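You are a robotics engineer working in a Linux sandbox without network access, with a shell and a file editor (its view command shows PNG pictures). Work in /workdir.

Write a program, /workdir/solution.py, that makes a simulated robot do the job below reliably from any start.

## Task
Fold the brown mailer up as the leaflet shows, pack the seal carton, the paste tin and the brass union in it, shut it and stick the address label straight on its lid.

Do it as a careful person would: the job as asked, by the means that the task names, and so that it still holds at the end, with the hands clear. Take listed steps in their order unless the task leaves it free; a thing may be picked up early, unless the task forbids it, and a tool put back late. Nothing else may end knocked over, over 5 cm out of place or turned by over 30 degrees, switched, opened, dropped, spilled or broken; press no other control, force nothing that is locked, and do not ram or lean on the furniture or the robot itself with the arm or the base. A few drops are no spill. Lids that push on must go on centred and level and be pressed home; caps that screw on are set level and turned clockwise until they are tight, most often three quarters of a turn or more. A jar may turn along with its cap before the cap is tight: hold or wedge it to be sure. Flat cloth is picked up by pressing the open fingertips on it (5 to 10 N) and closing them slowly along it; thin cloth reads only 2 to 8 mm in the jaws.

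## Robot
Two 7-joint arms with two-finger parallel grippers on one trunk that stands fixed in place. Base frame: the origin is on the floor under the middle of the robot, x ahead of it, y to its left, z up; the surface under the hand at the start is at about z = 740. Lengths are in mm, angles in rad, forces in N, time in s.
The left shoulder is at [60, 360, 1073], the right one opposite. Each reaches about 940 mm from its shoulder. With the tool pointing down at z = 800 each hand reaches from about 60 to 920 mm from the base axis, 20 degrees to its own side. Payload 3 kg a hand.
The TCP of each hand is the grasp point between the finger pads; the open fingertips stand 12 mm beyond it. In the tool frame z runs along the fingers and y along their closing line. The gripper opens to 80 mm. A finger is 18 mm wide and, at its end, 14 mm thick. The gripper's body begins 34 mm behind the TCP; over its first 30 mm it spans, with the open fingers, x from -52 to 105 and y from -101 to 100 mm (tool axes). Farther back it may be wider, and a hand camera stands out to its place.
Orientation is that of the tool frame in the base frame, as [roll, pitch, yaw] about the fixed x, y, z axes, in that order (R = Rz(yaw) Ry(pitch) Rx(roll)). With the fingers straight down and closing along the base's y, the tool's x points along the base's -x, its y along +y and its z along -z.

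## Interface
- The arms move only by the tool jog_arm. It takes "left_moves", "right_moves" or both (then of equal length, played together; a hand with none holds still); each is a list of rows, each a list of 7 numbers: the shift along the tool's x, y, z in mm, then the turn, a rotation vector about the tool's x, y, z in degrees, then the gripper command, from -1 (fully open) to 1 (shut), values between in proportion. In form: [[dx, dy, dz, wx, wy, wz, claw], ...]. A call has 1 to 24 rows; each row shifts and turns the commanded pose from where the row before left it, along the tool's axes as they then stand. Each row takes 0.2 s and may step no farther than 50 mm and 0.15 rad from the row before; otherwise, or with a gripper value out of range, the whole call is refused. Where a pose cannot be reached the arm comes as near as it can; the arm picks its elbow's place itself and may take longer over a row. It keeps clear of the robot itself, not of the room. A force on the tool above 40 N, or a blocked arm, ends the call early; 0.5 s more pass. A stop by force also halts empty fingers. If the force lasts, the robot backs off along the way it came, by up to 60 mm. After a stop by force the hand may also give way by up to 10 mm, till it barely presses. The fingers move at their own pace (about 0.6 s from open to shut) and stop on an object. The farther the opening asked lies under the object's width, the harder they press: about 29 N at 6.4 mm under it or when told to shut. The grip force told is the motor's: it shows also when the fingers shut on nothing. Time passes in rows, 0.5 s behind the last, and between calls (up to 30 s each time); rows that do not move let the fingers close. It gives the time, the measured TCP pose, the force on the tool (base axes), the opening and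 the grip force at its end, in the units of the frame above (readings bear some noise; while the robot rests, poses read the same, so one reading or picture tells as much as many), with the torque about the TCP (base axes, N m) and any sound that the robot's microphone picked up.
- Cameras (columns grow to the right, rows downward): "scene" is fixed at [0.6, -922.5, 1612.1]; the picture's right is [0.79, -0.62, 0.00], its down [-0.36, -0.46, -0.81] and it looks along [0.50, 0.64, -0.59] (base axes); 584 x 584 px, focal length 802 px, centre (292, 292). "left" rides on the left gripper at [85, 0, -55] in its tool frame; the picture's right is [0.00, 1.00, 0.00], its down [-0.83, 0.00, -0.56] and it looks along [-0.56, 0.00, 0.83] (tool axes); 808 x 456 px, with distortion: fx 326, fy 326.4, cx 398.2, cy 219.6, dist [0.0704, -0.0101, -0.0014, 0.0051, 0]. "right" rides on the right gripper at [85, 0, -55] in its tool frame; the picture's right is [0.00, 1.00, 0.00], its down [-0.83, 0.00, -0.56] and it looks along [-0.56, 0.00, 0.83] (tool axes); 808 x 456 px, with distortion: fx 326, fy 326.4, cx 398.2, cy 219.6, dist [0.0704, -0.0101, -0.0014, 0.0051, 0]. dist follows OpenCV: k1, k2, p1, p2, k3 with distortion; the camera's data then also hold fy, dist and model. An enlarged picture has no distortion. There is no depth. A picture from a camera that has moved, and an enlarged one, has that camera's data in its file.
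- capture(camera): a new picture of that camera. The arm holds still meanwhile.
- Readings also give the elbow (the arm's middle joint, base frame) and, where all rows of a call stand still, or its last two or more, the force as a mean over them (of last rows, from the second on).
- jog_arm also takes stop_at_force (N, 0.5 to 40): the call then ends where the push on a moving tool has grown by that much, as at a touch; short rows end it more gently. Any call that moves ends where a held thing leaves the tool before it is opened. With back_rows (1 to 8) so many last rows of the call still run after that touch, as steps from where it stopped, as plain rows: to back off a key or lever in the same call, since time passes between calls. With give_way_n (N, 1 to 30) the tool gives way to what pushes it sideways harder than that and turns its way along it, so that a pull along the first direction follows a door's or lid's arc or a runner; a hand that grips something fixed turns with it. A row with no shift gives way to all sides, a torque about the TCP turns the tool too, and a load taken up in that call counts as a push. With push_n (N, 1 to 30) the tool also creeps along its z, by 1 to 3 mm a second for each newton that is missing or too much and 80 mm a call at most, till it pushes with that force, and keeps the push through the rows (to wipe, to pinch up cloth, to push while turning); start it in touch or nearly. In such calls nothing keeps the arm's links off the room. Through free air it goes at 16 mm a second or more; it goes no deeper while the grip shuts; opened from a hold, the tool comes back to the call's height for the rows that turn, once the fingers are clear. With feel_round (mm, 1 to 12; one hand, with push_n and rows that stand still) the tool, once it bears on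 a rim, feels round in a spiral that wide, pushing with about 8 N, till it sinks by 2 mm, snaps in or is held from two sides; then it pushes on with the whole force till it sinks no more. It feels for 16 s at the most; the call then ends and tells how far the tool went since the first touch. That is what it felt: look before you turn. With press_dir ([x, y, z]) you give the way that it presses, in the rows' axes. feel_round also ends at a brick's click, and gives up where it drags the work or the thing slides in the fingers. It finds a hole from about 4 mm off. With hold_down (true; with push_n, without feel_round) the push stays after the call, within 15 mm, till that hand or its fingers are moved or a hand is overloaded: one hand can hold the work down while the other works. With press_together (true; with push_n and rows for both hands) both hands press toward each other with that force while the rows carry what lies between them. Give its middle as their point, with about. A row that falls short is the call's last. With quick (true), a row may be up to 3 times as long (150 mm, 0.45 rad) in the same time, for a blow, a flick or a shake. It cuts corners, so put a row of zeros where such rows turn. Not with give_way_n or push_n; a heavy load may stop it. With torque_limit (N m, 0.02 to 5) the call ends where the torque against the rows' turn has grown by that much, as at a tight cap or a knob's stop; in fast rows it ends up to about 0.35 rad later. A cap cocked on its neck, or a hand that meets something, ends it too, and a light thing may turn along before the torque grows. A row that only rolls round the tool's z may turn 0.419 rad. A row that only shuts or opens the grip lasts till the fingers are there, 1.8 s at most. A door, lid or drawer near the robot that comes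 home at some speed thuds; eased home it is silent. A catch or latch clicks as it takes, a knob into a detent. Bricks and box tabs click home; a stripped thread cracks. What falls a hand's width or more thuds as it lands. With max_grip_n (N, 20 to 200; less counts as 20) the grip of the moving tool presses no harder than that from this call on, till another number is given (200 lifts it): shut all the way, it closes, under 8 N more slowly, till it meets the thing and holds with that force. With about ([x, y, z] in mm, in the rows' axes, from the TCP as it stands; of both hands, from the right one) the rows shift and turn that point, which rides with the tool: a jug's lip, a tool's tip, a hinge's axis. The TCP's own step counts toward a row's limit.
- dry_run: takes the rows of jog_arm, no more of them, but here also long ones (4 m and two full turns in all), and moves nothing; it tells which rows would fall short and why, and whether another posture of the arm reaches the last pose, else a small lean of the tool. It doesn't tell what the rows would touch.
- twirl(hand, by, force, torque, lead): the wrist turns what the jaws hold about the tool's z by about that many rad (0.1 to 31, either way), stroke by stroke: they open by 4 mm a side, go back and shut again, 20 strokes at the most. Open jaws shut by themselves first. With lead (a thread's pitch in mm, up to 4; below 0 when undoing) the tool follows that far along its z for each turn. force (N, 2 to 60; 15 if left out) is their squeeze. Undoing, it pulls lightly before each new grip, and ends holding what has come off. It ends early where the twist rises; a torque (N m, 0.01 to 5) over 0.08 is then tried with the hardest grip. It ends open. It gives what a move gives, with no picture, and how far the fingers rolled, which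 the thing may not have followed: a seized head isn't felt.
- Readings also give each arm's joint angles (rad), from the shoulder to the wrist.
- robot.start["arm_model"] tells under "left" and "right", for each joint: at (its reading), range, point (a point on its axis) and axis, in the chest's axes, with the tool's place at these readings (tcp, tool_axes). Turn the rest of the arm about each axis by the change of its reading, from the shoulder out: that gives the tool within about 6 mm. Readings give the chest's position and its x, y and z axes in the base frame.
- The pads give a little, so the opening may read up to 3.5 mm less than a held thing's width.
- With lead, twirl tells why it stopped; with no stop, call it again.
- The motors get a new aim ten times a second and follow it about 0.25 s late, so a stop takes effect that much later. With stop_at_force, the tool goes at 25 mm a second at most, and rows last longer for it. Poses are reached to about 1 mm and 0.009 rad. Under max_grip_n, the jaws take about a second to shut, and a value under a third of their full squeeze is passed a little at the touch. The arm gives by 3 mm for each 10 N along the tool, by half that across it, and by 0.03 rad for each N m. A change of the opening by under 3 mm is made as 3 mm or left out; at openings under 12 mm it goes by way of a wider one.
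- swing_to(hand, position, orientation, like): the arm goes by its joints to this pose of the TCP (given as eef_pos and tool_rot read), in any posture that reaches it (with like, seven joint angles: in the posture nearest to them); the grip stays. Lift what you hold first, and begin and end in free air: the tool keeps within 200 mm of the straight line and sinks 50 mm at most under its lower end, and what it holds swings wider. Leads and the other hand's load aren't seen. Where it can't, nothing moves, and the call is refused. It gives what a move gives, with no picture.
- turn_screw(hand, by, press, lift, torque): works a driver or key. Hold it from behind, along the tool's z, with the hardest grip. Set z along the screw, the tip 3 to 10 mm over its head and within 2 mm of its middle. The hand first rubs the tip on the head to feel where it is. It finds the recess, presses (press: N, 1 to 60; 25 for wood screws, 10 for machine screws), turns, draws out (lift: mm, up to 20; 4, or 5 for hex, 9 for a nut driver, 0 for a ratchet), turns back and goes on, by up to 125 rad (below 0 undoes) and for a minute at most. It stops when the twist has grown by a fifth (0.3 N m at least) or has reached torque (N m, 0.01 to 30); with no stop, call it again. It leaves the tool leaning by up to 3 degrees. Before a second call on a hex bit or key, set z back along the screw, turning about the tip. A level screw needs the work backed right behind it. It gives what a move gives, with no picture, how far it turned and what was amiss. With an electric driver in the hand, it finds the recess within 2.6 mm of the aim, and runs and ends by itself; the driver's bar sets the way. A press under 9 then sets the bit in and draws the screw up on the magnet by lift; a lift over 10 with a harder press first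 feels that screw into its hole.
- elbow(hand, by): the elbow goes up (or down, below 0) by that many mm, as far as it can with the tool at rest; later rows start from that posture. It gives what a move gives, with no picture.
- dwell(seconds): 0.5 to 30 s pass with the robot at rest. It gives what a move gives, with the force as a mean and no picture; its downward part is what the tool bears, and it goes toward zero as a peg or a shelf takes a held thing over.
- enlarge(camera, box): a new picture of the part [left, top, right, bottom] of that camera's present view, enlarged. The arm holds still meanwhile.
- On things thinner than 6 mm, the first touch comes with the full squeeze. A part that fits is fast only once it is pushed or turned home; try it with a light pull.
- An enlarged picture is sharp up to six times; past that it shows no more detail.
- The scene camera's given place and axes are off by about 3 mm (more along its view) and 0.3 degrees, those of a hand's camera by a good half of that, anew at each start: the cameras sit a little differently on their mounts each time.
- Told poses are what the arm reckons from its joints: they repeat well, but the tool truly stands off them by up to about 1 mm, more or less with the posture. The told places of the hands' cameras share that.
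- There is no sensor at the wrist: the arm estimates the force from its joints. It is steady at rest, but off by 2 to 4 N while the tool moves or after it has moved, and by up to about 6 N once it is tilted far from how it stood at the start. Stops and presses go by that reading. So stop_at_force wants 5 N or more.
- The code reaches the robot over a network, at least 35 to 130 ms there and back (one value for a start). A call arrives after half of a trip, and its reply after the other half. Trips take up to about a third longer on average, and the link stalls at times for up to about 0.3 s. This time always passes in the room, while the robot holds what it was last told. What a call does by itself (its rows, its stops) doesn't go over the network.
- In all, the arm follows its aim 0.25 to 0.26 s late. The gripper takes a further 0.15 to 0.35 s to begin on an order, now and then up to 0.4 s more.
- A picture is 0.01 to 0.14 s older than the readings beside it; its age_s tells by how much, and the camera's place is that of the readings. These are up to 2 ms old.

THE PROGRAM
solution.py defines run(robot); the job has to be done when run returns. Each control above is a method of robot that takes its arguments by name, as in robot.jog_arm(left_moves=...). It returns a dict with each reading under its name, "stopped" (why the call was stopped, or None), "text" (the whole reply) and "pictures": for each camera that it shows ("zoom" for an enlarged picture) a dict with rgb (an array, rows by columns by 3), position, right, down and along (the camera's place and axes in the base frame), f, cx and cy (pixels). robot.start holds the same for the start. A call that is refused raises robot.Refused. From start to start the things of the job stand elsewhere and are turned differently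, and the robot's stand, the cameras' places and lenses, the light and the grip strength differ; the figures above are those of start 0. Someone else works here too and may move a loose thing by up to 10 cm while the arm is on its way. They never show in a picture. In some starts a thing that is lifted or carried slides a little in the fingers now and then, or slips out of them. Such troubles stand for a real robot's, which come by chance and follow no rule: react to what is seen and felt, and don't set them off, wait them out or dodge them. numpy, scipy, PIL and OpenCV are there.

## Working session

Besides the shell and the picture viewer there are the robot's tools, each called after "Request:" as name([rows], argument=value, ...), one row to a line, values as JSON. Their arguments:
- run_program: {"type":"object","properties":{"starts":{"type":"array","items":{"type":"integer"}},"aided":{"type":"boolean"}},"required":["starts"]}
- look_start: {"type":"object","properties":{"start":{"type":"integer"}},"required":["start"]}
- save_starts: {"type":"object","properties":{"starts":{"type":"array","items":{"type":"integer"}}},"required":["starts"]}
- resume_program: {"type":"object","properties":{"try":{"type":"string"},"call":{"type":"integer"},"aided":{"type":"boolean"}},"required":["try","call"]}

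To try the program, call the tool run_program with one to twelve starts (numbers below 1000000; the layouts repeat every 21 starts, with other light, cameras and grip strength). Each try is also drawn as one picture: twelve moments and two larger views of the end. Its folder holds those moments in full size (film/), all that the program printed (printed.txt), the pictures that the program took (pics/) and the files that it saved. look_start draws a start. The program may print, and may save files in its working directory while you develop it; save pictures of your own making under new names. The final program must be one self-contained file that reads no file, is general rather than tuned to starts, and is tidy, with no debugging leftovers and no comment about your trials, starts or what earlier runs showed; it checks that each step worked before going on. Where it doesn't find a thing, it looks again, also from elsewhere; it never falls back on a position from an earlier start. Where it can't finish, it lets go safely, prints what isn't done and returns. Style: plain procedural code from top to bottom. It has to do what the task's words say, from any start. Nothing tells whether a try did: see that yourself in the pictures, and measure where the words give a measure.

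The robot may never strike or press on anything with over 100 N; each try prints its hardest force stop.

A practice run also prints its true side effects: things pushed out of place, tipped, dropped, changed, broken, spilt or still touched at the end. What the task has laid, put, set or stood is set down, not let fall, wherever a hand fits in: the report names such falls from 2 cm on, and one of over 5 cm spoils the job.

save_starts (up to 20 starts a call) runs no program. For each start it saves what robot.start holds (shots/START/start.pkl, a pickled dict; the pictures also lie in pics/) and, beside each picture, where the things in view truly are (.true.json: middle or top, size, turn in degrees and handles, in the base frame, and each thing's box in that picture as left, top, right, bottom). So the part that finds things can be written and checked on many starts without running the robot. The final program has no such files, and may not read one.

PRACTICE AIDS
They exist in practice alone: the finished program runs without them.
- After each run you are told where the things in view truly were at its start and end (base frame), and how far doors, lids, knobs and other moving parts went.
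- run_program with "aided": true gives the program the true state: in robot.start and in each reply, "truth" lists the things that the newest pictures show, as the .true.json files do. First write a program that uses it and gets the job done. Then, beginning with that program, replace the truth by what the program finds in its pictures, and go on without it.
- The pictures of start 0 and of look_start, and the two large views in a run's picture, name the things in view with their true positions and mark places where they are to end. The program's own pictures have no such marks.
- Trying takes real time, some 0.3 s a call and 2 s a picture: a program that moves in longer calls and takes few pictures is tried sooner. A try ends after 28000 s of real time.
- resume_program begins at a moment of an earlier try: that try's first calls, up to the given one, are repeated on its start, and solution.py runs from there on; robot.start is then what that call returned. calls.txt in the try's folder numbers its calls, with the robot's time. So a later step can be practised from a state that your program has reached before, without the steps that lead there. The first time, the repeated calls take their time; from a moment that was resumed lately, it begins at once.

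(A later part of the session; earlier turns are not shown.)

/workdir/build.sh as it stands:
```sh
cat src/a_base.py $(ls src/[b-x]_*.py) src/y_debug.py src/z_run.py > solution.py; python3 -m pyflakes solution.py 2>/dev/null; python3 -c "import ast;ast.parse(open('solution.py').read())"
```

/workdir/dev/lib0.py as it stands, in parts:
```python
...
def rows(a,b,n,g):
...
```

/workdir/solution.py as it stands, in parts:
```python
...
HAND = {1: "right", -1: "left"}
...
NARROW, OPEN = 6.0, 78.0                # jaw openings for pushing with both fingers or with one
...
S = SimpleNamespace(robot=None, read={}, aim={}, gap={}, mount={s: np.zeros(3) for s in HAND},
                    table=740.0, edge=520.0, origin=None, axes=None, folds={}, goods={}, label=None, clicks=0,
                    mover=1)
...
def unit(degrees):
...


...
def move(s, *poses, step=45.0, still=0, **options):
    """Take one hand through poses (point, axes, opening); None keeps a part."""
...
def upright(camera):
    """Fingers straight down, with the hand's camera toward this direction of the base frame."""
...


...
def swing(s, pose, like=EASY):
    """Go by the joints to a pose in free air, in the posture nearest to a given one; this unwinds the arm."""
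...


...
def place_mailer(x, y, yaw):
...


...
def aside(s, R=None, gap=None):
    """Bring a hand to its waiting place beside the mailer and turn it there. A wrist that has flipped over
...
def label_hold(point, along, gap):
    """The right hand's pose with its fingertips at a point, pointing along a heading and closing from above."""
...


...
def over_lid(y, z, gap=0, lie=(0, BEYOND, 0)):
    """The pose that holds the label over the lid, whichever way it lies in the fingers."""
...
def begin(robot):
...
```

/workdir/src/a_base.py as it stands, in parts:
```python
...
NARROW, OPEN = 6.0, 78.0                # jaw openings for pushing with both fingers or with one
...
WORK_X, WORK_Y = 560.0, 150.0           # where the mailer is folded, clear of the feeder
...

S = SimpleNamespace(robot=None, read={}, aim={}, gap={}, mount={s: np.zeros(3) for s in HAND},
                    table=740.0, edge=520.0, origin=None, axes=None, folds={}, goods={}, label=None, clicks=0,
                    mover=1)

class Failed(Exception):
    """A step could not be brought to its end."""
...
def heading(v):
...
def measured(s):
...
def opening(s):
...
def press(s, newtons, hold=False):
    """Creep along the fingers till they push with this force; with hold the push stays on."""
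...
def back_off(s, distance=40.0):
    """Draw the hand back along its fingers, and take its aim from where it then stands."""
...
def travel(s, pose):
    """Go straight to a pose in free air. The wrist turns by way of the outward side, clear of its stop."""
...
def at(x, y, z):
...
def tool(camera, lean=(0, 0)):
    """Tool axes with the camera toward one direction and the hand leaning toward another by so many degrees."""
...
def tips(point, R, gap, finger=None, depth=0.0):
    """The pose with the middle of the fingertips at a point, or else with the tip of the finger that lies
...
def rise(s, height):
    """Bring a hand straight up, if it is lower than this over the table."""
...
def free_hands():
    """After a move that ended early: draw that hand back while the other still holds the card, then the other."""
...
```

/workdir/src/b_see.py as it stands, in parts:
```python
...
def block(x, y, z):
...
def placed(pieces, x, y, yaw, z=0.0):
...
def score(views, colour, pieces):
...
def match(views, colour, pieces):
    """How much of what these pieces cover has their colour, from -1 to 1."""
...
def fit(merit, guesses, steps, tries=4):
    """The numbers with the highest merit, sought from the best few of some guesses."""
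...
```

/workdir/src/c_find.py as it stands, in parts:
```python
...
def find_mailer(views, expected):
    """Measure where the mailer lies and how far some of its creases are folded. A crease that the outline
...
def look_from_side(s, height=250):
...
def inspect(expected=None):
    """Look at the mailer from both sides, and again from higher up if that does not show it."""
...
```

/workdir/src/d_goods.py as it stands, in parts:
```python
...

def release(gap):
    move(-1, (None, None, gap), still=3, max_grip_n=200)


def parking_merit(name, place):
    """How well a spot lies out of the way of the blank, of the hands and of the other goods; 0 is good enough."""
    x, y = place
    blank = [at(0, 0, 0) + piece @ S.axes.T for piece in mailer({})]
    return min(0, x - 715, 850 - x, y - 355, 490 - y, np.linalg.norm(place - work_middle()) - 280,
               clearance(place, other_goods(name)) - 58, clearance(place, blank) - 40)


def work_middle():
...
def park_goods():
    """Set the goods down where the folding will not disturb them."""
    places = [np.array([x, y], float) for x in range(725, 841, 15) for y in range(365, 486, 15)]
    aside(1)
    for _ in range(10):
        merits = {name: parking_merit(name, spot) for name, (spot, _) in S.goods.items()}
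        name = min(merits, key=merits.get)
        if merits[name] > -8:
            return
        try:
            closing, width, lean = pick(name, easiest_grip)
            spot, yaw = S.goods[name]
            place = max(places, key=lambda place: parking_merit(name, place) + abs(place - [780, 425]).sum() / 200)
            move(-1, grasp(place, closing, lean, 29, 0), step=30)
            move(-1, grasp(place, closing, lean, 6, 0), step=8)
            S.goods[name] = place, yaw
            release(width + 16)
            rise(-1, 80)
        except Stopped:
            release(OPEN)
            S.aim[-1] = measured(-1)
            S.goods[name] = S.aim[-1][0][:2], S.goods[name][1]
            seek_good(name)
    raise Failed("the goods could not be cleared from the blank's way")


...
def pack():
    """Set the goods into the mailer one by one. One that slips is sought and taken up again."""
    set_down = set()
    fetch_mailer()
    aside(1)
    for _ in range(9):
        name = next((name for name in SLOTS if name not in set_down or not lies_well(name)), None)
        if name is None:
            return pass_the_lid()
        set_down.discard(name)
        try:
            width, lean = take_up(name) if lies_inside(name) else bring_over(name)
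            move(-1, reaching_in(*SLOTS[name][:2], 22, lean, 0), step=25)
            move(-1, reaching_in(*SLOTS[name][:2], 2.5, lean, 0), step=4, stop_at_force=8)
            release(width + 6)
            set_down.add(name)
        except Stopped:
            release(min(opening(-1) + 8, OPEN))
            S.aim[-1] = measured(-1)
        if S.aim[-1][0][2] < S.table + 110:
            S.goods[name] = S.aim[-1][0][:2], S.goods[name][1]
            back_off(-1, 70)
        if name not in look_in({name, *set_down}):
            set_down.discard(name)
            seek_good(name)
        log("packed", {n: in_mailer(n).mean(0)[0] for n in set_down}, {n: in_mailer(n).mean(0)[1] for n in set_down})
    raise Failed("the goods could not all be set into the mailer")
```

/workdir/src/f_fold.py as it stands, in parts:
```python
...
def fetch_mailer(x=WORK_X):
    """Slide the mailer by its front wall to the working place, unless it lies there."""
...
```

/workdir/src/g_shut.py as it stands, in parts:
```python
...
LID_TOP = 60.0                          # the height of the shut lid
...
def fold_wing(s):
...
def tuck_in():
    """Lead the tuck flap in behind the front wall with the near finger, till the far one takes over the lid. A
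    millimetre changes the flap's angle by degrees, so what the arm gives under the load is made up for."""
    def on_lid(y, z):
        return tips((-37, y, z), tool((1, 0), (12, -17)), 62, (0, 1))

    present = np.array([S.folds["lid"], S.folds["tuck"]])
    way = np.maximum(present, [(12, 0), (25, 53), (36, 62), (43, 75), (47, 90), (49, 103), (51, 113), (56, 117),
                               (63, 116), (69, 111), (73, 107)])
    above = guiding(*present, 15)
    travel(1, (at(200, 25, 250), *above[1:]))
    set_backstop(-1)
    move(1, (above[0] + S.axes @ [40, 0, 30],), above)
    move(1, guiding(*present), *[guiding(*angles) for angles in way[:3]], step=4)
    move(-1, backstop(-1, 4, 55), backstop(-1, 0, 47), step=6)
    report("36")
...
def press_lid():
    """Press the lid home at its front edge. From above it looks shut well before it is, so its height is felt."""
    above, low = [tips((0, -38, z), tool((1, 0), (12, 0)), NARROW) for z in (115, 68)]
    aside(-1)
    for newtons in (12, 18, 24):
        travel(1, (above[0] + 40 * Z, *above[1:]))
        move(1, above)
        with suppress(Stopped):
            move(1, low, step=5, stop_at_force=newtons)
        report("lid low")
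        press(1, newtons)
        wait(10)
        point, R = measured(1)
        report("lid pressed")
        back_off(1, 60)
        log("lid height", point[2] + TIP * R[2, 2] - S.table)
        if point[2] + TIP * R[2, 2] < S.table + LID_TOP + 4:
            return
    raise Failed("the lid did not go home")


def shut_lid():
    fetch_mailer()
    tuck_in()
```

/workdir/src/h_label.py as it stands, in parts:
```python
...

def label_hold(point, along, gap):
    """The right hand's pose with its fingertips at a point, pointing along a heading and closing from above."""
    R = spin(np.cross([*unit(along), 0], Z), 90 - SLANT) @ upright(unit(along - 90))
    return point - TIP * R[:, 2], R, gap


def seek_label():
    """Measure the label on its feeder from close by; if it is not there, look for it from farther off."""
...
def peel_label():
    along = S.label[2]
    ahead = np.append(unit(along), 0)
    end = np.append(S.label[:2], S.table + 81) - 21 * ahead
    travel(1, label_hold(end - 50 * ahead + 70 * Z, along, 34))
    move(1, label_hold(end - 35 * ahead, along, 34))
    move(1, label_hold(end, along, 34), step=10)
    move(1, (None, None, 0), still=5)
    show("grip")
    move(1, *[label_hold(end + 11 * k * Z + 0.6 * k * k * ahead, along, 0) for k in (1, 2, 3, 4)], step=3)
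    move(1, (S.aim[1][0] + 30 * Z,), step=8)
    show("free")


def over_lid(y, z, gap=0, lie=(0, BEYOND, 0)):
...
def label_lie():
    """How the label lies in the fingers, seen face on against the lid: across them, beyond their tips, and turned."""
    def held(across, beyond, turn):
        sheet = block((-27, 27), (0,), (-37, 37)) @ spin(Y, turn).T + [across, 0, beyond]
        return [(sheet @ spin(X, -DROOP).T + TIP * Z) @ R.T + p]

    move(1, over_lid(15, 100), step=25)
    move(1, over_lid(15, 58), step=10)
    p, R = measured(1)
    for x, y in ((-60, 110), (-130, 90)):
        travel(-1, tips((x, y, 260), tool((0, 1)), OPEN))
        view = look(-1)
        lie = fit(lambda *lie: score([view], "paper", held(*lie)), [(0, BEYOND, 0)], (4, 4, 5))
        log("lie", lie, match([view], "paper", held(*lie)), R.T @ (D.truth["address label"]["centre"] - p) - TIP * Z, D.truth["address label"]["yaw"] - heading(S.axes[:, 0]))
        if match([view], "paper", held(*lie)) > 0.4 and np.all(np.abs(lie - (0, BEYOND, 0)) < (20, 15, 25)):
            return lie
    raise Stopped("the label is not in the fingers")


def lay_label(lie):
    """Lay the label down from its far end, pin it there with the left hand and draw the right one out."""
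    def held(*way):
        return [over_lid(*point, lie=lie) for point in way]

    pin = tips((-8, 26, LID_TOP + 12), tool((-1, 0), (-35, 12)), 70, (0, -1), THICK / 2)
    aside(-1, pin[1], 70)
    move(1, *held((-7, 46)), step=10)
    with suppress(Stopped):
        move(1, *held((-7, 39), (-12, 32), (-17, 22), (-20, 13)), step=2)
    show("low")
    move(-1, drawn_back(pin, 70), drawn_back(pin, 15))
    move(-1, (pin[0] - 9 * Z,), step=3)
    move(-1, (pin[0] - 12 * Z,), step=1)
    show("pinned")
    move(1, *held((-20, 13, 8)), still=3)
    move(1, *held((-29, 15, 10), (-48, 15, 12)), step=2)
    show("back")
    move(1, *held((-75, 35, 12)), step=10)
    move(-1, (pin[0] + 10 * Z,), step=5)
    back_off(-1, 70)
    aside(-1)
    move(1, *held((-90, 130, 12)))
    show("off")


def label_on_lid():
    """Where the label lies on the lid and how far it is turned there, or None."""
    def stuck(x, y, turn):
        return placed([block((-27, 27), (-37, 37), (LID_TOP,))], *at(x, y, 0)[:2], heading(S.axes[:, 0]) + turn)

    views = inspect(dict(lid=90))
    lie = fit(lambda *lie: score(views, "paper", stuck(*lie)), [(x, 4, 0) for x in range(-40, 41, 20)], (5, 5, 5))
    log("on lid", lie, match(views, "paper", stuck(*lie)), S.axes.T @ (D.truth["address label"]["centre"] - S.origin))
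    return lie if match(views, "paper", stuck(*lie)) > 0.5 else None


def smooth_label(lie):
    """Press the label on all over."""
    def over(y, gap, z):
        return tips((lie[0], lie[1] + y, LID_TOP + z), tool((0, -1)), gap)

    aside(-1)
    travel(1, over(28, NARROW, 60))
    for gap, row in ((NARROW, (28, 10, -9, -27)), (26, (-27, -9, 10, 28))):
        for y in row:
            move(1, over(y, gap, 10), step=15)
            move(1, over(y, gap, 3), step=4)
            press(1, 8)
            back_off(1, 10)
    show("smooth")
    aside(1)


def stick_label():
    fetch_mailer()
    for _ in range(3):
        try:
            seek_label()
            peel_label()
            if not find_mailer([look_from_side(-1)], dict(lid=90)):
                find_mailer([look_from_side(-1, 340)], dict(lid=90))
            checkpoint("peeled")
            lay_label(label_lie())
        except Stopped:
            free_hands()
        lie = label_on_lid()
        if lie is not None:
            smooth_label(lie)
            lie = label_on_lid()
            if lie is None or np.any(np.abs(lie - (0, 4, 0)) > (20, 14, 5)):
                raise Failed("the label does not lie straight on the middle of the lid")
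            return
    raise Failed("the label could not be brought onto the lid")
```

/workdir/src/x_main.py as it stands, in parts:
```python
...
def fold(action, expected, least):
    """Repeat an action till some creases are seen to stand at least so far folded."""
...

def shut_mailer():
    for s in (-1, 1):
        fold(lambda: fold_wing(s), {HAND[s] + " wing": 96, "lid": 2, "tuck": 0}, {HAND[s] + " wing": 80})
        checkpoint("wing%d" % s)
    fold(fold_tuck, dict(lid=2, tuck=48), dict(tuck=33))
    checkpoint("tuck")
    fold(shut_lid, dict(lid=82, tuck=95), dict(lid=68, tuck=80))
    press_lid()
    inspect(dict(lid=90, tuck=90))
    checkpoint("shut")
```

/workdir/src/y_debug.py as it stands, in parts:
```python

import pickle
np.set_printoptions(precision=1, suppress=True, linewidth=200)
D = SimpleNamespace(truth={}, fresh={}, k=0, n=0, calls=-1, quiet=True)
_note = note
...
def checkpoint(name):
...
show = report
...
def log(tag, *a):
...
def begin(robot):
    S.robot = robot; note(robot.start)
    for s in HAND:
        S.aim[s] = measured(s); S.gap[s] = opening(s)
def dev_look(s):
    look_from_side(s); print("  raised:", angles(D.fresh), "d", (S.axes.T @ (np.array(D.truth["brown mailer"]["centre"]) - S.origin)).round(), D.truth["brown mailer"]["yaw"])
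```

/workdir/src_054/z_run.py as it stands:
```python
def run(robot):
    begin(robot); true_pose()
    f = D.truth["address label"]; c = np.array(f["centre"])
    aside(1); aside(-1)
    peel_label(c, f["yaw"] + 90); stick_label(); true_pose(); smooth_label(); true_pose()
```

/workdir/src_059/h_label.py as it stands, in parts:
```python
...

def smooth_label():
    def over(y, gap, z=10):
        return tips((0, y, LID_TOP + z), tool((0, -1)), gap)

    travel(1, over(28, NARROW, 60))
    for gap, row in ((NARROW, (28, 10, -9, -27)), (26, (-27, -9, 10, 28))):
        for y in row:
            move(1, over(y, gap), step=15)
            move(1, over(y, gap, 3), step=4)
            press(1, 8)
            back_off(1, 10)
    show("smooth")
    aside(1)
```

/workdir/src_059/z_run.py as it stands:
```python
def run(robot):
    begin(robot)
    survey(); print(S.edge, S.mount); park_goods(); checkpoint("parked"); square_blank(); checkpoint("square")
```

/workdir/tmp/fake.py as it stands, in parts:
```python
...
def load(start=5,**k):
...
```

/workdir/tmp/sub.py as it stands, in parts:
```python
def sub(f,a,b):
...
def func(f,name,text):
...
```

Request:
run_program(starts=[5], aided=true)

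```text
start 5: the program crashed; ended at 68 s after 54 calls; force stops 0; side effects: none; picture: runs/074_start5/film.png
truly, at the start (base frame, mm): brown mailer middle [568.0, 37.0, 741.0], turned -88.0 degrees; seal carton middle [861.0, 227.0, 748.0], turned 61.0 degrees; brown mailer inside top [572.0, 37.0, 743.0], turned -88.0 degrees; paste tin middle [662.0, 410.0, 748.0], turned -124.0 degrees; brass union middle [528.0, 280.0, 748.0], turned 19.0 degrees; address label middle [795.0, -230.0, 815.0], turned -116.0 degrees; brown mailer right inner wall middle [574.0, -150.0, 741.0], turned to 0.0 degrees (shut 90.0, open 0.0); brown mailer right wall top middle [573.0, -118.0, 741.0], turned to 0.0 degrees (shut 90.0, open 0.0); brown mailer right back ear middle [653.0, -74.0, 741.0], turned to 0.0 degrees (shut 90.0, open 0.0); brown mailer right outer wall middle [572.0, -86.0, 741.0], turned to -0.0 degrees (shut 90.0, open 0.0); brown mailer left inner wall middle [561.0, 223.0, 741.0], turned to 0.0 degrees (shut 90.0, open 0.0); brown mailer left wall top middle [563.0, 192.0, 741.0], turned to 0.0 degrees (shut 90.0, open 0.0); brown mailer right lid wing middle [735.0, -61.0, 741.0], turned to 0.0 degrees (shut 90.0, open 0.0); brown mailer left front ear middle [483.0, 147.0, 741.0], turned to -0.0 degrees (shut 90.0, open 0.0); label feeder middle [836.0, -250.0, 777.0], turned -116.0 degrees; brown mailer left outer wall middle [564.0, 159.0, 741.0], turned to -0.0 degrees (shut 90.0, open 0.0)
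truly, at the end (base frame, mm): brown mailer middle [568.0, 37.0, 741.0], turned -88.0 degrees; seal carton middle [861.0, 227.0, 748.0], turned 61.0 degrees; brown mailer inside top [572.0, 37.0, 743.0], turned -88.0 degrees; paste tin middle [662.0, 410.0, 748.0], turned -124.0 degrees; brass union middle [528.0, 280.0, 748.0], turned 19.0 degrees; address label middle [795.0, -230.0, 815.0], turned -116.0 degrees; brown mailer right outer wall middle [572.0, -86.0, 741.0], turned to -0.0 degrees (shut 90.0, open 0.0); brown mailer right wall top middle [573.0, -118.0, 741.0], turned to 0.0 degrees (shut 90.0, open 0.0); brown mailer right back ear middle [653.0, -74.0, 741.0], turned to 0.0 degrees (shut 90.0, open 0.0); brown mailer right inner wall middle [574.0, -150.0, 741.0], turned to 0.0 degrees (shut 90.0, open 0.0); brown mailer right front ear middle [490.0, -79.0, 741.0], turned to -0.0 degrees (shut 90.0, open 0.0); brown mailer back wall middle [650.0, 40.0, 741.0], turned to -0.0 degrees (shut 90.0, open 0.0); brown mailer left inner wall middle [561.0, 223.0, 741.0], turned to 0.0 degrees (shut 90.0, open 0.0); brown mailer front wall middle [486.0, 34.0, 741.0], turned to 0.0 degrees (shut 90.0, open 0.0); brown mailer right lid wing middle [735.0, -61.0, 741.0], turned to 0.0 degrees (shut 90.0, open 0.0); brown mailer left wall top middle [563.0, 192.0, 741.0], turned to 0.0 degrees (shut 90.0, open 0.0)
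truly, parts that move: brown mailer right inner wall turns from 90 (shut) to 0 (open) degrees: 0 at the start, 0 to 0 on the way, 0 at the end; brown mailer right wall top turns from 90 (shut) to 0 (open) degrees: 0 at the start, 0 to 0 on the way, 0 at the end; brown mailer right back ear turns from 90 (shut) to 0 (open) degrees: 0 at the start, 0 to 0 on the way, 0 at the end; brown mailer right outer wall turns from 90 (shut) to 0 (open) degrees: -0 at the start, -0 to -0 on the way, -0 at the end; brown mailer left inner wall turns from 90 (shut) to 0 (open) degrees: 0 at the start, 0 to 0 on the way, 0 at the end; brown mailer left wall top turns from 90 (shut) to 0 (open) degrees: 0 at the start, 0 to 0 on the way, 0 at the end; brown mailer right lid wing turns from 90 (shut) to 0 (open) degrees: 0 at the start, 0 to 0 on the way, 0 at the end; brown mailer left front ear turns from 90 (shut) to 0 (open) degrees: -0 at the start, -0 to -0 on the way, -0 at the end
  !! right t=23  err [ 332.9 -314.3    7.5] ['an: row 2 (row 2: the arm is stretched; short by 3.0 mm and 0.07 rad)'] [ 0.4  1.3 -0.1  0.5 -0.3  1.2  0.5]
  mailer t=50 [577. -94. -39.] err [   8.8 -130.5   48.6] 0.65 lid=0/-0 tuck flap=-7/-0
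  mailer t=59 [555. -32. -70.] err [-12.8 -68.5  18.1] 0.84 lid=-89/-0 tuck flap=27/-0
  mailer t=68 [558. -60. -68.] err [ -9.6 -96.8  20.3] 0.69 lid=-31/-0 tuck flap=17/-0
Traceback (most recent call last):
  File "solution.py", line 1559, in run
    D.quiet=("taken over","down","free","lid pressed"); fold(shut_lid, dict(lid=82, tuck=95), dict(lid=68, tuck=80)); press_lid(); inspect(dict(lid=90, tuck=90)); checkpoint("shut"); D.quiet=True; stick_label()
                                                        ~~~~^^^^^^^^^^^^^^^^^^^^^^^^^^^^^^^^^^^^^^^^^^^^^^^^^^^^^^^^
  File "solution.py", line 1454, in fold
    inspect(expected)
    ~~~~~~~^^^^^^^^^^
  File "solution.py", line 568, in inspect
    raise Failed("the mailer was lost from sight")
<run_path>.Failed: the mailer was lost from sight
```

```bash
cd /workdir; python3 - <<'E'
import json,glob
L=[]
for s in range(21):
    for f in glob.glob(f'shots/{s}/pics/*.true.json'):
        t=[t for t in json.load(open(f))['things'] if t['name']=='address label']
        if t: L.append((*t[0]['centre'][:2],t[0]['yaw']+90));break
print(len(L))
open('src/z_run.py','w').write('''
def dry(s, poses):
    p, R = S.aim[s]; rows = []
    for q, Q, g in poses:
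        rows.append([*map(float, R.T @ (q - p)), *map(float, np.degrees(Rot.from_matrix(R.T @ Q).as_rotvec())), 0]); p, R = q, Q
    t = S.robot.dry_run(**{HAND[s] + "_moves": rows})["text"]
    return "ok" if "every row is in reach" in t else t[-200:]
def J(): return np.array(S.read["right_joint angles"])
def run(robot):
    begin(robot); place_mailer(560, 150, -90); aside(-1)
    B = (1.7, 1.0, -0.9, 1.9, -0.6, 0.2, 0.3)
    for x, y, along in %r:
        ahead = np.append(unit(along), 0); end = np.array([x, y, 821]) - 21 * ahead
        pose = np.array([*(np.array([x, y]) - 30 * unit(along)), 960]), upright((-1, 0)), OPEN
        swing(1, pose)
        pre = label_hold(end - 50 * ahead + 110 * Z, along, 34)
        swing(1, pre, B)
        a = J(); e = np.linalg.norm(S.aim[1][0] - pre[0])
        print(int(x), int(y), int(along), a, "%%.0f" %% e, dry(1, [label_hold(end - 35 * ahead, along, 0), label_hold(end, along, 0), label_hold(end + 74 * Z + 10 * ahead, along, 0)]))
    swing(1, over_lid(15, 150), B); print(J(), dry(1, [over_lid(*w) for w in ((15, 58), (-7, 46), (-20, 13), (-48, 15), (-75, 35), (-90, 130))]))
'''%L)
E
sh build.sh; tail -3 solution.py | cut -c1-120
```

```text
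21
        a = J(); e = np.linalg.norm(S.aim[1][0] - pre[0])
        print(int(x), int(y), int(along), a, "%.0f" % e, dry(1, [label_hold(end - 35 * ahead, along, 0), label_hold(end,
    swing(1, over_lid(15, 150), B); print(J(), dry(1, [over_lid(*w) for w in ((15, 58), (-7, 46), (-20, 13), (-48, 15), 
```

Request:
run_program(starts=[5], aided=true)

```text
start 5: the program ran to its end; ended at 157 s after 67 calls; force stops 0; side effects: none; picture: runs/075_start5/film.png
truly, at the start (base frame, mm): brown mailer middle [568.0, 37.0, 741.0], turned -88.0 degrees; seal carton middle [861.0, 227.0, 748.0], turned 61.0 degrees; brown mailer inside top [572.0, 37.0, 743.0], turned -88.0 degrees; paste tin middle [662.0, 410.0, 748.0], turned -124.0 degrees; brass union middle [528.0, 280.0, 748.0], turned 19.0 degrees; address label middle [795.0, -230.0, 815.0], turned -116.0 degrees; brown mailer right inner wall middle [574.0, -150.0, 741.0], turned to 0.0 degrees (shut 90.0, open 0.0); brown mailer right wall top middle [573.0, -118.0, 741.0], turned to 0.0 degrees (shut 90.0, open 0.0); brown mailer right back ear middle [653.0, -74.0, 741.0], turned to 0.0 degrees (shut 90.0, open 0.0); brown mailer right outer wall middle [572.0, -86.0, 741.0], turned to -0.0 degrees (shut 90.0, open 0.0); brown mailer left inner wall middle [561.0, 223.0, 741.0], turned to 0.0 degrees (shut 90.0, open 0.0); brown mailer left wall top middle [563.0, 192.0, 741.0], turned to 0.0 degrees (shut 90.0, open 0.0); brown mailer right lid wing middle [735.0, -61.0, 741.0], turned to 0.0 degrees (shut 90.0, open 0.0); brown mailer left front ear middle [483.0, 147.0, 741.0], turned to -0.0 degrees (shut 90.0, open 0.0); label feeder middle [836.0, -250.0, 777.0],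 turned -116.0 degrees; brown mailer left outer wall middle [564.0, 159.0, 741.0], turned to -0.0 degrees (shut 90.0, open 0.0)
truly, at the end (base frame, mm): brown mailer middle [568.0, 37.0, 741.0], turned -88.0 degrees; seal carton middle [861.0, 227.0, 748.0], turned 61.0 degrees; brown mailer inside top [572.0, 37.0, 743.0], turned -88.0 degrees; paste tin middle [662.0, 410.0, 748.0], turned -124.0 degrees; brass union middle [528.0, 280.0, 748.0], turned 19.0 degrees; address label middle [795.0, -230.0, 815.0], turned -116.0 degrees; brown mailer left outer wall middle [564.0, 159.0, 741.0], turned to -0.0 degrees (shut 90.0, open 0.0); brown mailer left wall top middle [563.0, 192.0, 741.0], turned to 0.0 degrees (shut 90.0, open 0.0); brown mailer left inner wall middle [561.0, 223.0, 741.0], turned to 0.0 degrees (shut 90.0, open 0.0); brown mailer left back ear middle [645.0, 153.0, 741.0], turned to 0.0 degrees (shut 90.0, open 0.0); brown mailer left front ear middle [483.0, 147.0, 741.0], turned to -0.0 degrees (shut 90.0, open 0.0); brown mailer back wall middle [650.0, 40.0, 741.0], turned to -0.0 degrees (shut 90.0, open 0.0); brown mailer front wall middle [486.0, 34.0, 741.0], turned to 0.0 degrees (shut 90.0, open 0.0); brown mailer left lid wing middle [728.0, 145.0, 741.0], turned to 0.0 degrees (shut 90.0, open 0.0); brown mailer lid middle [731.0, 42.0, 741.0], turned to -0.0 degrees (shut 90.0, open 0.0); brown mailer right outer wall middle [572.0, -86.0, 741.0], turned to -0.0 degrees (shut 90.0, open 0.0)
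truly, parts that move: brown mailer right inner wall turns from 90 (shut) to 0 (open) degrees: 0 at the start, 0 to 0 on the way, 0 at the end; brown mailer right wall top turns from 90 (shut) to 0 (open) degrees: 0 at the start, 0 to 0 on the way, 0 at the end; brown mailer right back ear turns from 90 (shut) to 0 (open) degrees: 0 at the start, 0 to 0 on the way, 0 at the end; brown mailer right outer wall turns from 90 (shut) to 0 (open) degrees: -0 at the start, -0 to -0 on the way, -0 at the end; brown mailer left inner wall turns from 90 (shut) to 0 (open) degrees: 0 at the start, 0 to 0 on the way, 0 at the end; brown mailer left wall top turns from 90 (shut) to 0 (open) degrees: 0 at the start, 0 to 0 on the way, 0 at the end; brown mailer right lid wing turns from 90 (shut) to 0 (open) degrees: 0 at the start, 0 to 0 on the way, 0 at the end; brown mailer left front ear turns from 90 (shut) to 0 (open) degrees: -0 at the start, -0 to -0 on the way, -0 at the end
790 -362 9 [ 0.1  0.5 -0.3  2.2 -0.7 -0.6 -1.1] 0 right hand would fall short: row 1 (row 1: joint 6 at its end (1 is at the shoulder); short by 44.0 mm and 0.0 rad; another posture of the arm reaches the last pose)
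656 -317 -13 [ 1.5  0.7 -1.4  2.7 -0.3 -0.6 -0.6] 0 right hand would fall short: row 1, 2, 3 (row 1: joint 6 at its end (1 is at the shoulder); short by 103.0 mm and 0.0 rad; another posture of the arm reaches the last pose)
634 -366 27 [ 1.4 -0.9 -1.9  2.4 -2.2  0.  -0.6] 1 ok
738 -307 6 [ 1.8 -1.1 -1.8  2.3 -2.4  0.7 -0.1] 0 ok
741 -365 36 [ 1.7 -1.2 -1.9  2.2 -1.3  0.2 -1.8] 0 ok
795 -230 -26 [ 1.3  0.8 -1.1  2.1 -0.5  0.  -0.1] 0 ok
741 -244 1 [ 1.1  0.6 -1.   2.4 -0.3 -0.6 -0.8] 0 right hand would fall short: row 1, 2, 3 (row 1: joint 6 at its end (1 is at the shoulder); short by 94.0 mm and 0.0 rad; another posture of the arm reaches the last pose)
736 -248 -16 [ 1.4  0.9 -1.4  2.3 -0.8 -0.3  0.1] 0 ok
595 -380 19 [ 1.2 -1.  -1.8  2.6 -2.4  0.2 -0.5] 0 ok
689 -318 34 [ 1.8 -0.8 -2.1  2.2 -2.1 -0.1 -0.6] 0 ok
630 -331 -19 [ 1.6  1.  -1.6  2.7 -0.7 -0.6  0. ] 1 right hand would fall short: row 1, 2, 3 (row 1: joint 6 at its end (1 is at the shoulder); short by 69.0 mm and 0.0 rad; another posture of the arm reaches the last pose)
760 -157 19 [ 0.6  0.5 -0.5  2.3 -0.5 -0.6 -1. ] 1 right hand would fall short: row 1, 2 (row 1: joint 6 at its end (1 is at the shoulder); short by 78.0 mm and 0.0 rad; another posture of the arm reaches the last pose)
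735 -439 22 [ 1.7 -0.9 -2.1  2.1 -1.8 -0.  -1. ] 1 ok
566 -267 5 [ 1.4 -1.  -1.5  2.8 -2.5  0.8  0.1] 0 ok
736 -372 19 [ 1.7 -1.1 -1.9  2.2 -2.1  0.2 -0.6] 0 ok
592 -377 28 [ 1.3 -0.9 -1.9  2.5 -2.3 -0.  -0.5] 1 ok
636 -330 -24 [ 1.7  1.  -1.6  2.7 -0.9 -0.5  0.3] 0 ok
809 -101 6 [ 1.1  0.8 -1.   2.  -0.7 -0.4 -0.3] 0 ok
776 -385 -14 [ 1.   0.8 -1.2  2.3 -0.6 -0.5 -0.3] 0 right hand would fall short: row 1 (row 1: joint 6 at its end (1 is at the shoulder); short by 39.0 mm and 0.0 rad; another posture of the arm reaches the last pose)
727 -305 -2 [ 1.8 -1.1 -1.7  2.4 -2.4  0.8  0. ] 0 ok
604 -299 21 [ 1.4 -1.  -1.7  2.6 -2.5  0.4 -0.3] 0 ok
[ 1.7  0.7 -0.9  1.9 -0.7  0.3  0.1] ok
```

```bash
cd /workdir; python3 - <<'E'
s=open('src/z_run.py').read()
s=s.replace("swing(1, pre, B)","swing(1, pre, (1.3, 1.2, -1.3, 2.5, 2.4, 1.4, -3.5))").replace('else t[-200:]','else t[28:100]')
s=s.replace("""label_hold(end + 74 * Z + 10 * ahead, along, 0)]))""","""label_hold(end + 74 * Z + 10 * ahead, along, 0)]), end=" ")
        if abs(x - 820) + abs(y + 240) > 130: move(1, label_hold(end - 35 * ahead + 75 * Z, along, 34)); print(J()[4:], end="")
        swing(1, over_lid(15, 190), B); print(J()[4:], "%.0f" % np.linalg.norm(S.aim[1][0] - over_lid(15, 190)[0]))""")
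open('src/z_run.py','w').write(s)
E
sh build.sh; tail -5 solution.py | cut -c1-100
```

```text
        a = J(); e = np.linalg.norm(S.aim[1][0] - pre[0])
        print(int(x), int(y), int(along), a, "%.0f" % e, dry(1, [label_hold(end - 35 * ahead, along,
        if abs(x - 820) + abs(y + 240) > 130: move(1, label_hold(end - 35 * ahead + 75 * Z, along, 3
        swing(1, over_lid(15, 190), B); print(J()[4:], "%.0f" % np.linalg.norm(S.aim[1][0] - over_li
    swing(1, over_lid(15, 150), B); print(J(), dry(1, [over_lid(*w) for w in ((15, 58), (-7, 46), (-
```

Request:
run_program(starts=[5], aided=true)

```text
start 5: the program ran to its end; ended at 282 s after 106 calls; force stops 0; side effects: none; picture: runs/076_start5/film.png
truly, at the start (base frame, mm): brown mailer middle [568.0, 37.0, 741.0], turned -88.0 degrees; seal carton middle [861.0, 227.0, 748.0], turned 61.0 degrees; brown mailer inside top [572.0, 37.0, 743.0], turned -88.0 degrees; paste tin middle [662.0, 410.0, 748.0], turned -124.0 degrees; brass union middle [528.0, 280.0, 748.0], turned 19.0 degrees; address label middle [795.0, -230.0, 815.0], turned -116.0 degrees; brown mailer right inner wall middle [574.0, -150.0, 741.0], turned to 0.0 degrees (shut 90.0, open 0.0); brown mailer right wall top middle [573.0, -118.0, 741.0], turned to 0.0 degrees (shut 90.0, open 0.0); brown mailer right back ear middle [653.0, -74.0, 741.0], turned to 0.0 degrees (shut 90.0, open 0.0); brown mailer right outer wall middle [572.0, -86.0, 741.0], turned to -0.0 degrees (shut 90.0, open 0.0); brown mailer left inner wall middle [561.0, 223.0, 741.0], turned to 0.0 degrees (shut 90.0, open 0.0); brown mailer left wall top middle [563.0, 192.0, 741.0], turned to 0.0 degrees (shut 90.0, open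 0.0); brown mailer right lid wing middle [735.0, -61.0, 741.0], turned to 0.0 degrees (shut 90.0, open 0.0); brown mailer left front ear middle [483.0, 147.0, 741.0], turned to -0.0 degrees (shut 90.0, open 0.0); label feeder middle [836.0, -250.0, 777.0], turned -116.0 degrees; brown mailer left outer wall middle [564.0, 159.0, 741.0], turned to -0.0 degrees (shut 90.0, open 0.0)
truly, at the end (base frame, mm): brown mailer middle [568.0, 37.0, 741.0], turned -88.0 degrees; seal carton middle [861.0, 227.0, 748.0], turned 61.0 degrees; brown mailer inside top [572.0, 37.0, 743.0], turned -88.0 degrees; paste tin middle [662.0, 410.0, 748.0], turned -124.0 degrees; brass union middle [528.0, 280.0, 748.0], turned 19.0 degrees; address label middle [795.0, -230.0, 815.0], turned -116.0 degrees; brown mailer left outer wall middle [564.0, 159.0, 741.0], turned to -0.0 degrees (shut 90.0, open 0.0); brown mailer left wall top middle [563.0, 192.0, 741.0], turned to 0.0 degrees (shut 90.0, open 0.0); brown mailer left inner wall middle [561.0, 223.0, 741.0], turned to 0.0 degrees (shut 90.0, open 0.0); brown mailer left back ear middle [645.0, 153.0, 741.0], turned to 0.0 degrees (shut 90.0, open 0.0); brown mailer left front ear middle [483.0, 147.0, 741.0], turned to -0.0 degrees (shut 90.0, open 0.0); brown mailer back wall middle [650.0, 40.0, 741.0], turned to -0.0 degrees (shut 90.0, open 0.0); brown mailer front wall middle [486.0, 34.0, 741.0], turned to 0.0 degrees (shut 90.0, open 0.0); brown mailer left lid wing middle [728.0, 145.0, 741.0], turned to 0.0 degrees (shut 90.0, open 0.0); brown mailer lid middle [731.0, 42.0, 741.0], turned to -0.0 degrees (shut 90.0, open 0.0); brown mailer right outer wall middle [572.0, -86.0, 741.0], turned to -0.0 degrees (shut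 90.0, open 0.0)
truly, parts that move: brown mailer right inner wall turns from 90 (shut) to 0 (open) degrees: 0 at the start, 0 to 0 on the way, 0 at the end; brown mailer right wall top turns from 90 (shut) to 0 (open) degrees: 0 at the start, 0 to 0 on the way, 0 at the end; brown mailer right back ear turns from 90 (shut) to 0 (open) degrees: 0 at the start, 0 to 0 on the way, 0 at the end; brown mailer right outer wall turns from 90 (shut) to 0 (open) degrees: -0 at the start, -0 to -0 on the way, -0 at the end; brown mailer left inner wall turns from 90 (shut) to 0 (open) degrees: 0 at the start, 0 to 0 on the way, 0 at the end; brown mailer left wall top turns from 90 (shut) to 0 (open) degrees: 0 at the start, 0 to 0 on the way, 0 at the end; brown mailer right lid wing turns from 90 (shut) to 0 (open) degrees: 0 at the start, 0 to 0 on the way, 0 at the end; brown mailer left front ear turns from 90 (shut) to 0 (open) degrees: -0 at the start, -0 to -0 on the way, -0 at the end
790 -362 9 [ 1.3  1.2 -1.4  2.2  2.3  0.9 -3.1] 0 ok [ 2.4  0.9 -3.1][-0.7  0.3  0. ] 1
656 -317 -13 [ 1.8  1.  -1.4  2.4  2.4  0.3 -2.8] 1 ok [ 2.5  0.4 -2.8][-0.7  0.3  0. ] 0
634 -366 27 [ 1.4  1.1 -1.6  2.6  2.2  1.4 -3.5] 0 ok [ 2.3  1.4 -3.5][-0.7  0.3  0. ] 1
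738 -307 6 [ 1.5  1.2 -1.4  2.3  2.4  0.8 -3. ] 0 ok [ 2.4  0.8 -3. ][-0.7  0.3  0. ] 0
741 -365 36 [ 1.1  1.2 -1.5  2.2  2.2  1.5 -3.5] 1 ok [ 2.3  1.5 -3.5][-0.7  0.3  0. ] 1
795 -230 -26 [ 1.5  1.3 -1.2  2.   1.2  0.2 -1.3] 0 ok [-0.7  0.3  0. ] 1
741 -244 1 [ 1.6  1.1 -1.3  2.2  2.3  0.5 -2.8] 0 ok [-0.7  0.3  0. ] 0
736 -248 -16 [ 1.5  0.9 -1.1  2.1  2.1 -0.  -2.5] 0 ok [-0.7  0.3  0. ] 0
595 -380 19 [ 1.6  1.1 -1.6  2.8  2.3  1.3 -3.4] 0 ok [ 2.4  1.3 -3.5][-0.7  0.3  0. ] 1
689 -318 34 [ 1.4  1.1 -1.5  2.5  2.2  1.4 -3.5] 1 ok [ 2.3  1.4 -3.5][-0.7  0.3  0. ] 1
630 -331 -19 [ 1.8  1.  -1.3  2.5  2.4  0.2 -2.7] 0 ok [ 2.4  0.2 -2.7][-0.7  0.3  0. ] 0
760 -157 19 [ 1.6  1.2 -1.4  2.2  2.3  0.7 -3. ] 1 ok [ 2.4  0.7 -3. ][-0.7  0.3  0. ] 0
735 -439 22 [ 1.1  1.2 -1.5  2.3  2.3  1.4 -3.4] 1 ok [ 2.4  1.3 -3.4][-0.7  0.3  0. ] 1
566 -267 5 [ 2.2  1.1 -1.5  2.8  2.5  0.6 -3. ] 0 ok [ 2.6  0.6 -3.1][-0.7  0.3  0. ] 0
736 -372 19 [ 1.3  1.2 -1.5  2.4  2.3  1.2 -3.3] 0 ok [ 2.4  1.2 -3.3][-0.7  0.3  0. ] 0
592 -377 28 [ 1.5  1.1 -1.7  2.8  2.2  1.5 -3.5] 0 ok [ 2.3  1.5 -3.6][-0.7  0.3  0. ] 0
636 -330 -24 [ 1.7  0.9 -1.3  2.4  2.3  0.  -2.6] 1 ok [ 2.4  0.1 -2.6][-0.7  0.3  0. ] 0
809 -101 6 [ 1.4  1.1 -1.1  1.8  2.   0.2 -2.6] 0 ok [ 2.1  0.2 -2.6][-0.7  0.3  0. ] 0
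776 -385 -14 [ 1.4  1.2 -1.3  2.1  2.2  0.4 -2.7] 0 ok [ 2.3  0.4 -2.7][-0.7  0.3  0. ] 0
727 -305 -2 [ 1.6  1.1 -1.4  2.3  2.3  0.6 -2.9] 0 ok [ 2.4  0.6 -2.9][-0.7  0.3  0. ] 0
604 -299 21 [ 1.8  1.1 -1.6  2.8  2.4  1.1 -3.3] 0 ok [ 2.5  1.1 -3.4][-0.7  0.3  0. ] 1
[ 1.7  0.7 -0.9  1.9 -0.7  0.3  0.1] ok
```

```bash
cd /workdir/tmp; cat > e1.py <<'EOF'
from sub import *
f='../src/h_label.py'
sub(f,'''    travel(1, label_hold(end - 50 * ahead + 70 * Z, along, 34))
    move(1, label_hold(end - 35 * ahead, along, 34))
''','''    above = label_hold(end - 50 * ahead + 110 * Z, along, 34)
    swing(1, above, PEELING)
    move(1, above, label_hold(end - 35 * ahead, along, 34))
''')
sub(f,'''    move(1, (S.aim[1][0] + 30 * Z,), step=8)
    show("free")
''','''    move(1, (S.aim[1][0] + 30 * Z,), step=8)
    rise(1, 210)
    show("free")
''')
sub(f,'''    move(1, over_lid(15, 100), step=25)
    move(1, over_lid(15, 58), step=10)
''','''    aside(-1, tool((0, 1)), OPEN)
    swing(1, over_lid(15, 170), LAYING)
    move(1, over_lid(15, 170), over_lid(15, 90), step=25)
    move(1, over_lid(15, 58), step=10)
''')
sub(f,'''        travel(-1, tips((x, y, 260)''','''        rise(-1, 260)
        travel(-1, tips((x, y, 260)''')
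sub(f,'''    aside(-1, pin[1], 70)
    move(1, *held((-7, 46)), step=10)
''','''    move(-1, (at(-290, 60, 260),))
    aside(-1, pin[1], 70)
    move(1, *held((-7, 46)), step=10)
''')
sub(f,'\n\n\ndef label_hold','''
PEELING = (1.3, 1.2, -1.3, 2.5, 2.4, 1.4, -3.5)     # the arm's postures for so slanted a hand: at the feeder,
LAYING = (1.7, 1.0, -0.9, 1.9, -0.6, 0.2, 0.3)      # with the wrist turned over, and at the mailer


def label_hold''')
sub(f,'''    move(1, *held((-90, 130, 12)))
''','''    move(1, *held((-75, 150, 12)))
    swing(1, (at(200, 25, 250), tool((1, 0))))
''')
func(f,'smooth_label','''def smooth_label():
    """Press the label on all over."""
    def over(y, gap, z):
        return tips((S.stuck[0], S.stuck[1] + y, LID_TOP + z), tool((0, -1)), gap)

    aside(-1)
    travel(1, over(28, NARROW, 60))
    for gap, row in ((NARROW, (28, 10, -9, -27)), (26, (-27, -9, 10, 28))):
        for y in row:
            move(1, over(y, gap, 10), step=15)
            move(1, over(y, gap, 3), step=4)
            press(1, 8)
            back_off(1, 10)
    show("smooth")
    aside(1)
    if not label_on_lid() or np.any(np.abs(S.stuck - (0, 4, 0)) > (20, 14, 5)):
        raise Failed("the label does not lie straight on the middle of the lid")
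''')
func(f,'label_on_lid','''def label_on_lid():
    """Measure where the label lies on the lid and how far it is turned there."""
    def stuck(x, y, turn):
        return placed([block((-27, 27), (-37, 37), (LID_TOP,))], *at(x, y, 0)[:2], heading(S.axes[:, 0]) + turn)

    views = inspect(dict(lid=90))
    S.stuck = fit(lambda *lie: score(views, "paper", stuck(*lie)), [(x, 4, 0) for x in range(-40, 41, 20)], (5, 5, 5))
    log("on lid", S.stuck, match(views, "paper", stuck(*S.stuck)), S.axes.T @ (D.truth["address label"]["centre"] - S.origin), D.truth["address label"]["yaw"] - D.truth["brown mailer"]["yaw"])
    return match(views, "paper", stuck(*S.stuck)) > 0.5
''')
func(f,'stick_label','''def stick_label():
    fetch_mailer()
    for _ in range(3):
        try:
            seek_label()
            peel_label()
            if not any(find_mailer([look_from_side(-1, height)], dict(lid=90)) for height in (250, 340)):
                raise Failed("the mailer was lost from sight")
            checkpoint("peeled")
            lay_label(label_lie())
        except Stopped:
            free_hands()
        if label_on_lid():
            return
    raise Failed("the label could not be brought onto the lid")
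''')
f='../src/a_base.py'
sub(f,'''S = SimpleNamespace(robot=None, read={}, aim={}, gap={}, mount={s: np.zeros(3) for s in HAND},
                    table=740.0, edge=520.0, origin=None, axes=None, folds={}, goods={}, label=None, clicks=0,
                    mover=1)''','''S = SimpleNamespace(robot=None, read={}, aim={}, gap={}, mover=1, clicks=0, mount={s: np.zeros(3) for s in HAND},
                    table=740.0, edge=520.0, origin=None, axes=None, folds={}, goods={}, label=None, stuck=None)''')
f='../src/d_goods.py'
func(f,'release','''def release(gap):
    move(-1, (None, None, gap), still=3, max_grip_n=200)


def let_go(gap):
    """After a move that ended early: a good that is still in the jaws is lowered till it rests, and let go."""
    if S.gap[-1] == 0 and opening(-1) > 15:
        with suppress(Stopped):
            move(-1, (np.append(S.aim[-1][0][:2], S.table + 16),), step=5, stop_at_force=8)
    release(gap)
    S.aim[-1] = measured(-1)
''')
sub(f,'''            release(OPEN)
            S.aim[-1] = measured(-1)
''','''            let_go(OPEN)
''')
sub(f,'''            release(min(opening(-1) + 8, OPEN))
            S.aim[-1] = measured(-1)
''','''            let_go(min(opening(-1) + 8, OPEN))
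''')
f='../src/x_main.py'
func(f,'shut_mailer','''def shut_mailer():
    for s in (-1, 1):
        fold(lambda: fold_wing(s), {HAND[s] + " wing": 96, "lid": 2, "tuck": 0}, {HAND[s] + " wing": 80})
        checkpoint("wing%d" % s)
    fold(fold_tuck, dict(lid=2, tuck=48), dict(tuck=33))
    checkpoint("tuck")
    fold(tuck_in, dict(lid=82, tuck=95), dict(lid=68, tuck=80))
    checkpoint("tucked")


STEPS = (("finding the things", survey), ("setting the goods aside", park_goods),
         ("folding up the front and back walls", fold_walls), ("folding in the ears", fold_in_ears),
         ("locking the side walls", close_sides), ("packing the goods", pack),
         ("tucking in the lid", shut_mailer), ("pressing the lid home", press_lid),
         ("sticking on the label", stick_label), ("smoothing the label", smooth_label))


def work(steps):
    """Take the steps in their order. One that is cut short by a stopped move is begun once more."""
    for k, (name, step) in enumerate(steps):
        try:
            try:
                step()
            except Stopped:
                free_hands()
                step()
            checkpoint(step.__name__)
        except (Failed, S.robot.Refused) as trouble:
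            with suppress(Stopped, S.robot.Refused):
                free_hands()
            print("Stopped at %s: %s. Not done: %s." % (name, trouble, ", ".join(name for name, _ in steps[k:])))
            return
    print("The mailer is folded, packed, shut and labelled.")
''')
f='../src/g_shut.py'
s=open(f).read();i=s.index('\n\ndef shut_lid');open(f,'w').write(s[:i])
sub(f,'''    present = np.array([S.folds["lid"], S.folds["tuck"]])
''','''    fetch_mailer()
    present = np.array([S.folds["lid"], S.folds["tuck"]])
''')
sub(f,'''S.table + LID_TOP + 4:
            return
''','''S.table + LID_TOP + 4:
            inspect(dict(lid=90, tuck=90))
            if S.folds["lid"] > 82:
                return
''')
sub(f,'''    aside(-1)
    for newtons in (12, 18, 24):
        travel''','''    for newtons in (12, 18, 24):
        above, low = [tips((0, -38, z), tool((1, 0), (12, 0)), NARROW) for z in (115, 68)]
        aside(-1)
        travel''')
sub(f,'''    above, low = [tips((0, -38, z), tool((1, 0), (12, 0)), NARROW) for z in (115, 68)]
    for newtons''','''    for newtons''')
f='../src/y_debug.py'
sub(f,'import pickle\n','''import pickle, builtins
def print(*a, **k):
    if "file" in k: return builtins.print(*a, **k)
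    with open("log.txt", "a") as f: builtins.print(*a, file=f, **k)
    if D.loud or str(a[0]).startswith(("Stopped at", "The mailer")): builtins.print(*a, **k)
''')
sub(f,'quiet=True)','quiet=True, loud=False)')
sub(f,'''        S.aim[s] = measured(s); S.gap[s] = opening(s)
''','''        S.aim[s] = measured(s); S.gap[s] = opening(s)
    place_mailer(WORK_X, WORK_Y, -90)
''')
EOF
python3 e1.py; cd ..; tail -25 src/g_shut.py; ./res.sh 073_start15 shut 'D.loud=True; work(STEPS[8:])'
```

```text
    report("free")
    leave_backstop(-1)


def press_lid():
    """Press the lid home at its front edge. From above it looks shut well before it is, so its height is felt."""
    for newtons in (12, 18, 24):
        above, low = [tips((0, -38, z), tool((1, 0), (12, 0)), NARROW) for z in (115, 68)]
        aside(-1)
        travel(1, (above[0] + 40 * Z, *above[1:]))
        move(1, above)
        with suppress(Stopped):
            move(1, low, step=5, stop_at_force=newtons)
        report("lid low")
        press(1, newtons)
        wait(10)
        point, R = measured(1)
        report("lid pressed")
        back_off(1, 60)
        log("lid height", point[2] + TIP * R[2, 2] - S.table)
        if point[2] + TIP * R[2, 2] < S.table + LID_TOP + 4:
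            inspect(dict(lid=90, tuck=90))
            if S.folds["lid"] > 82:
                return
    raise Failed("the lid did not go home")
call 765
```

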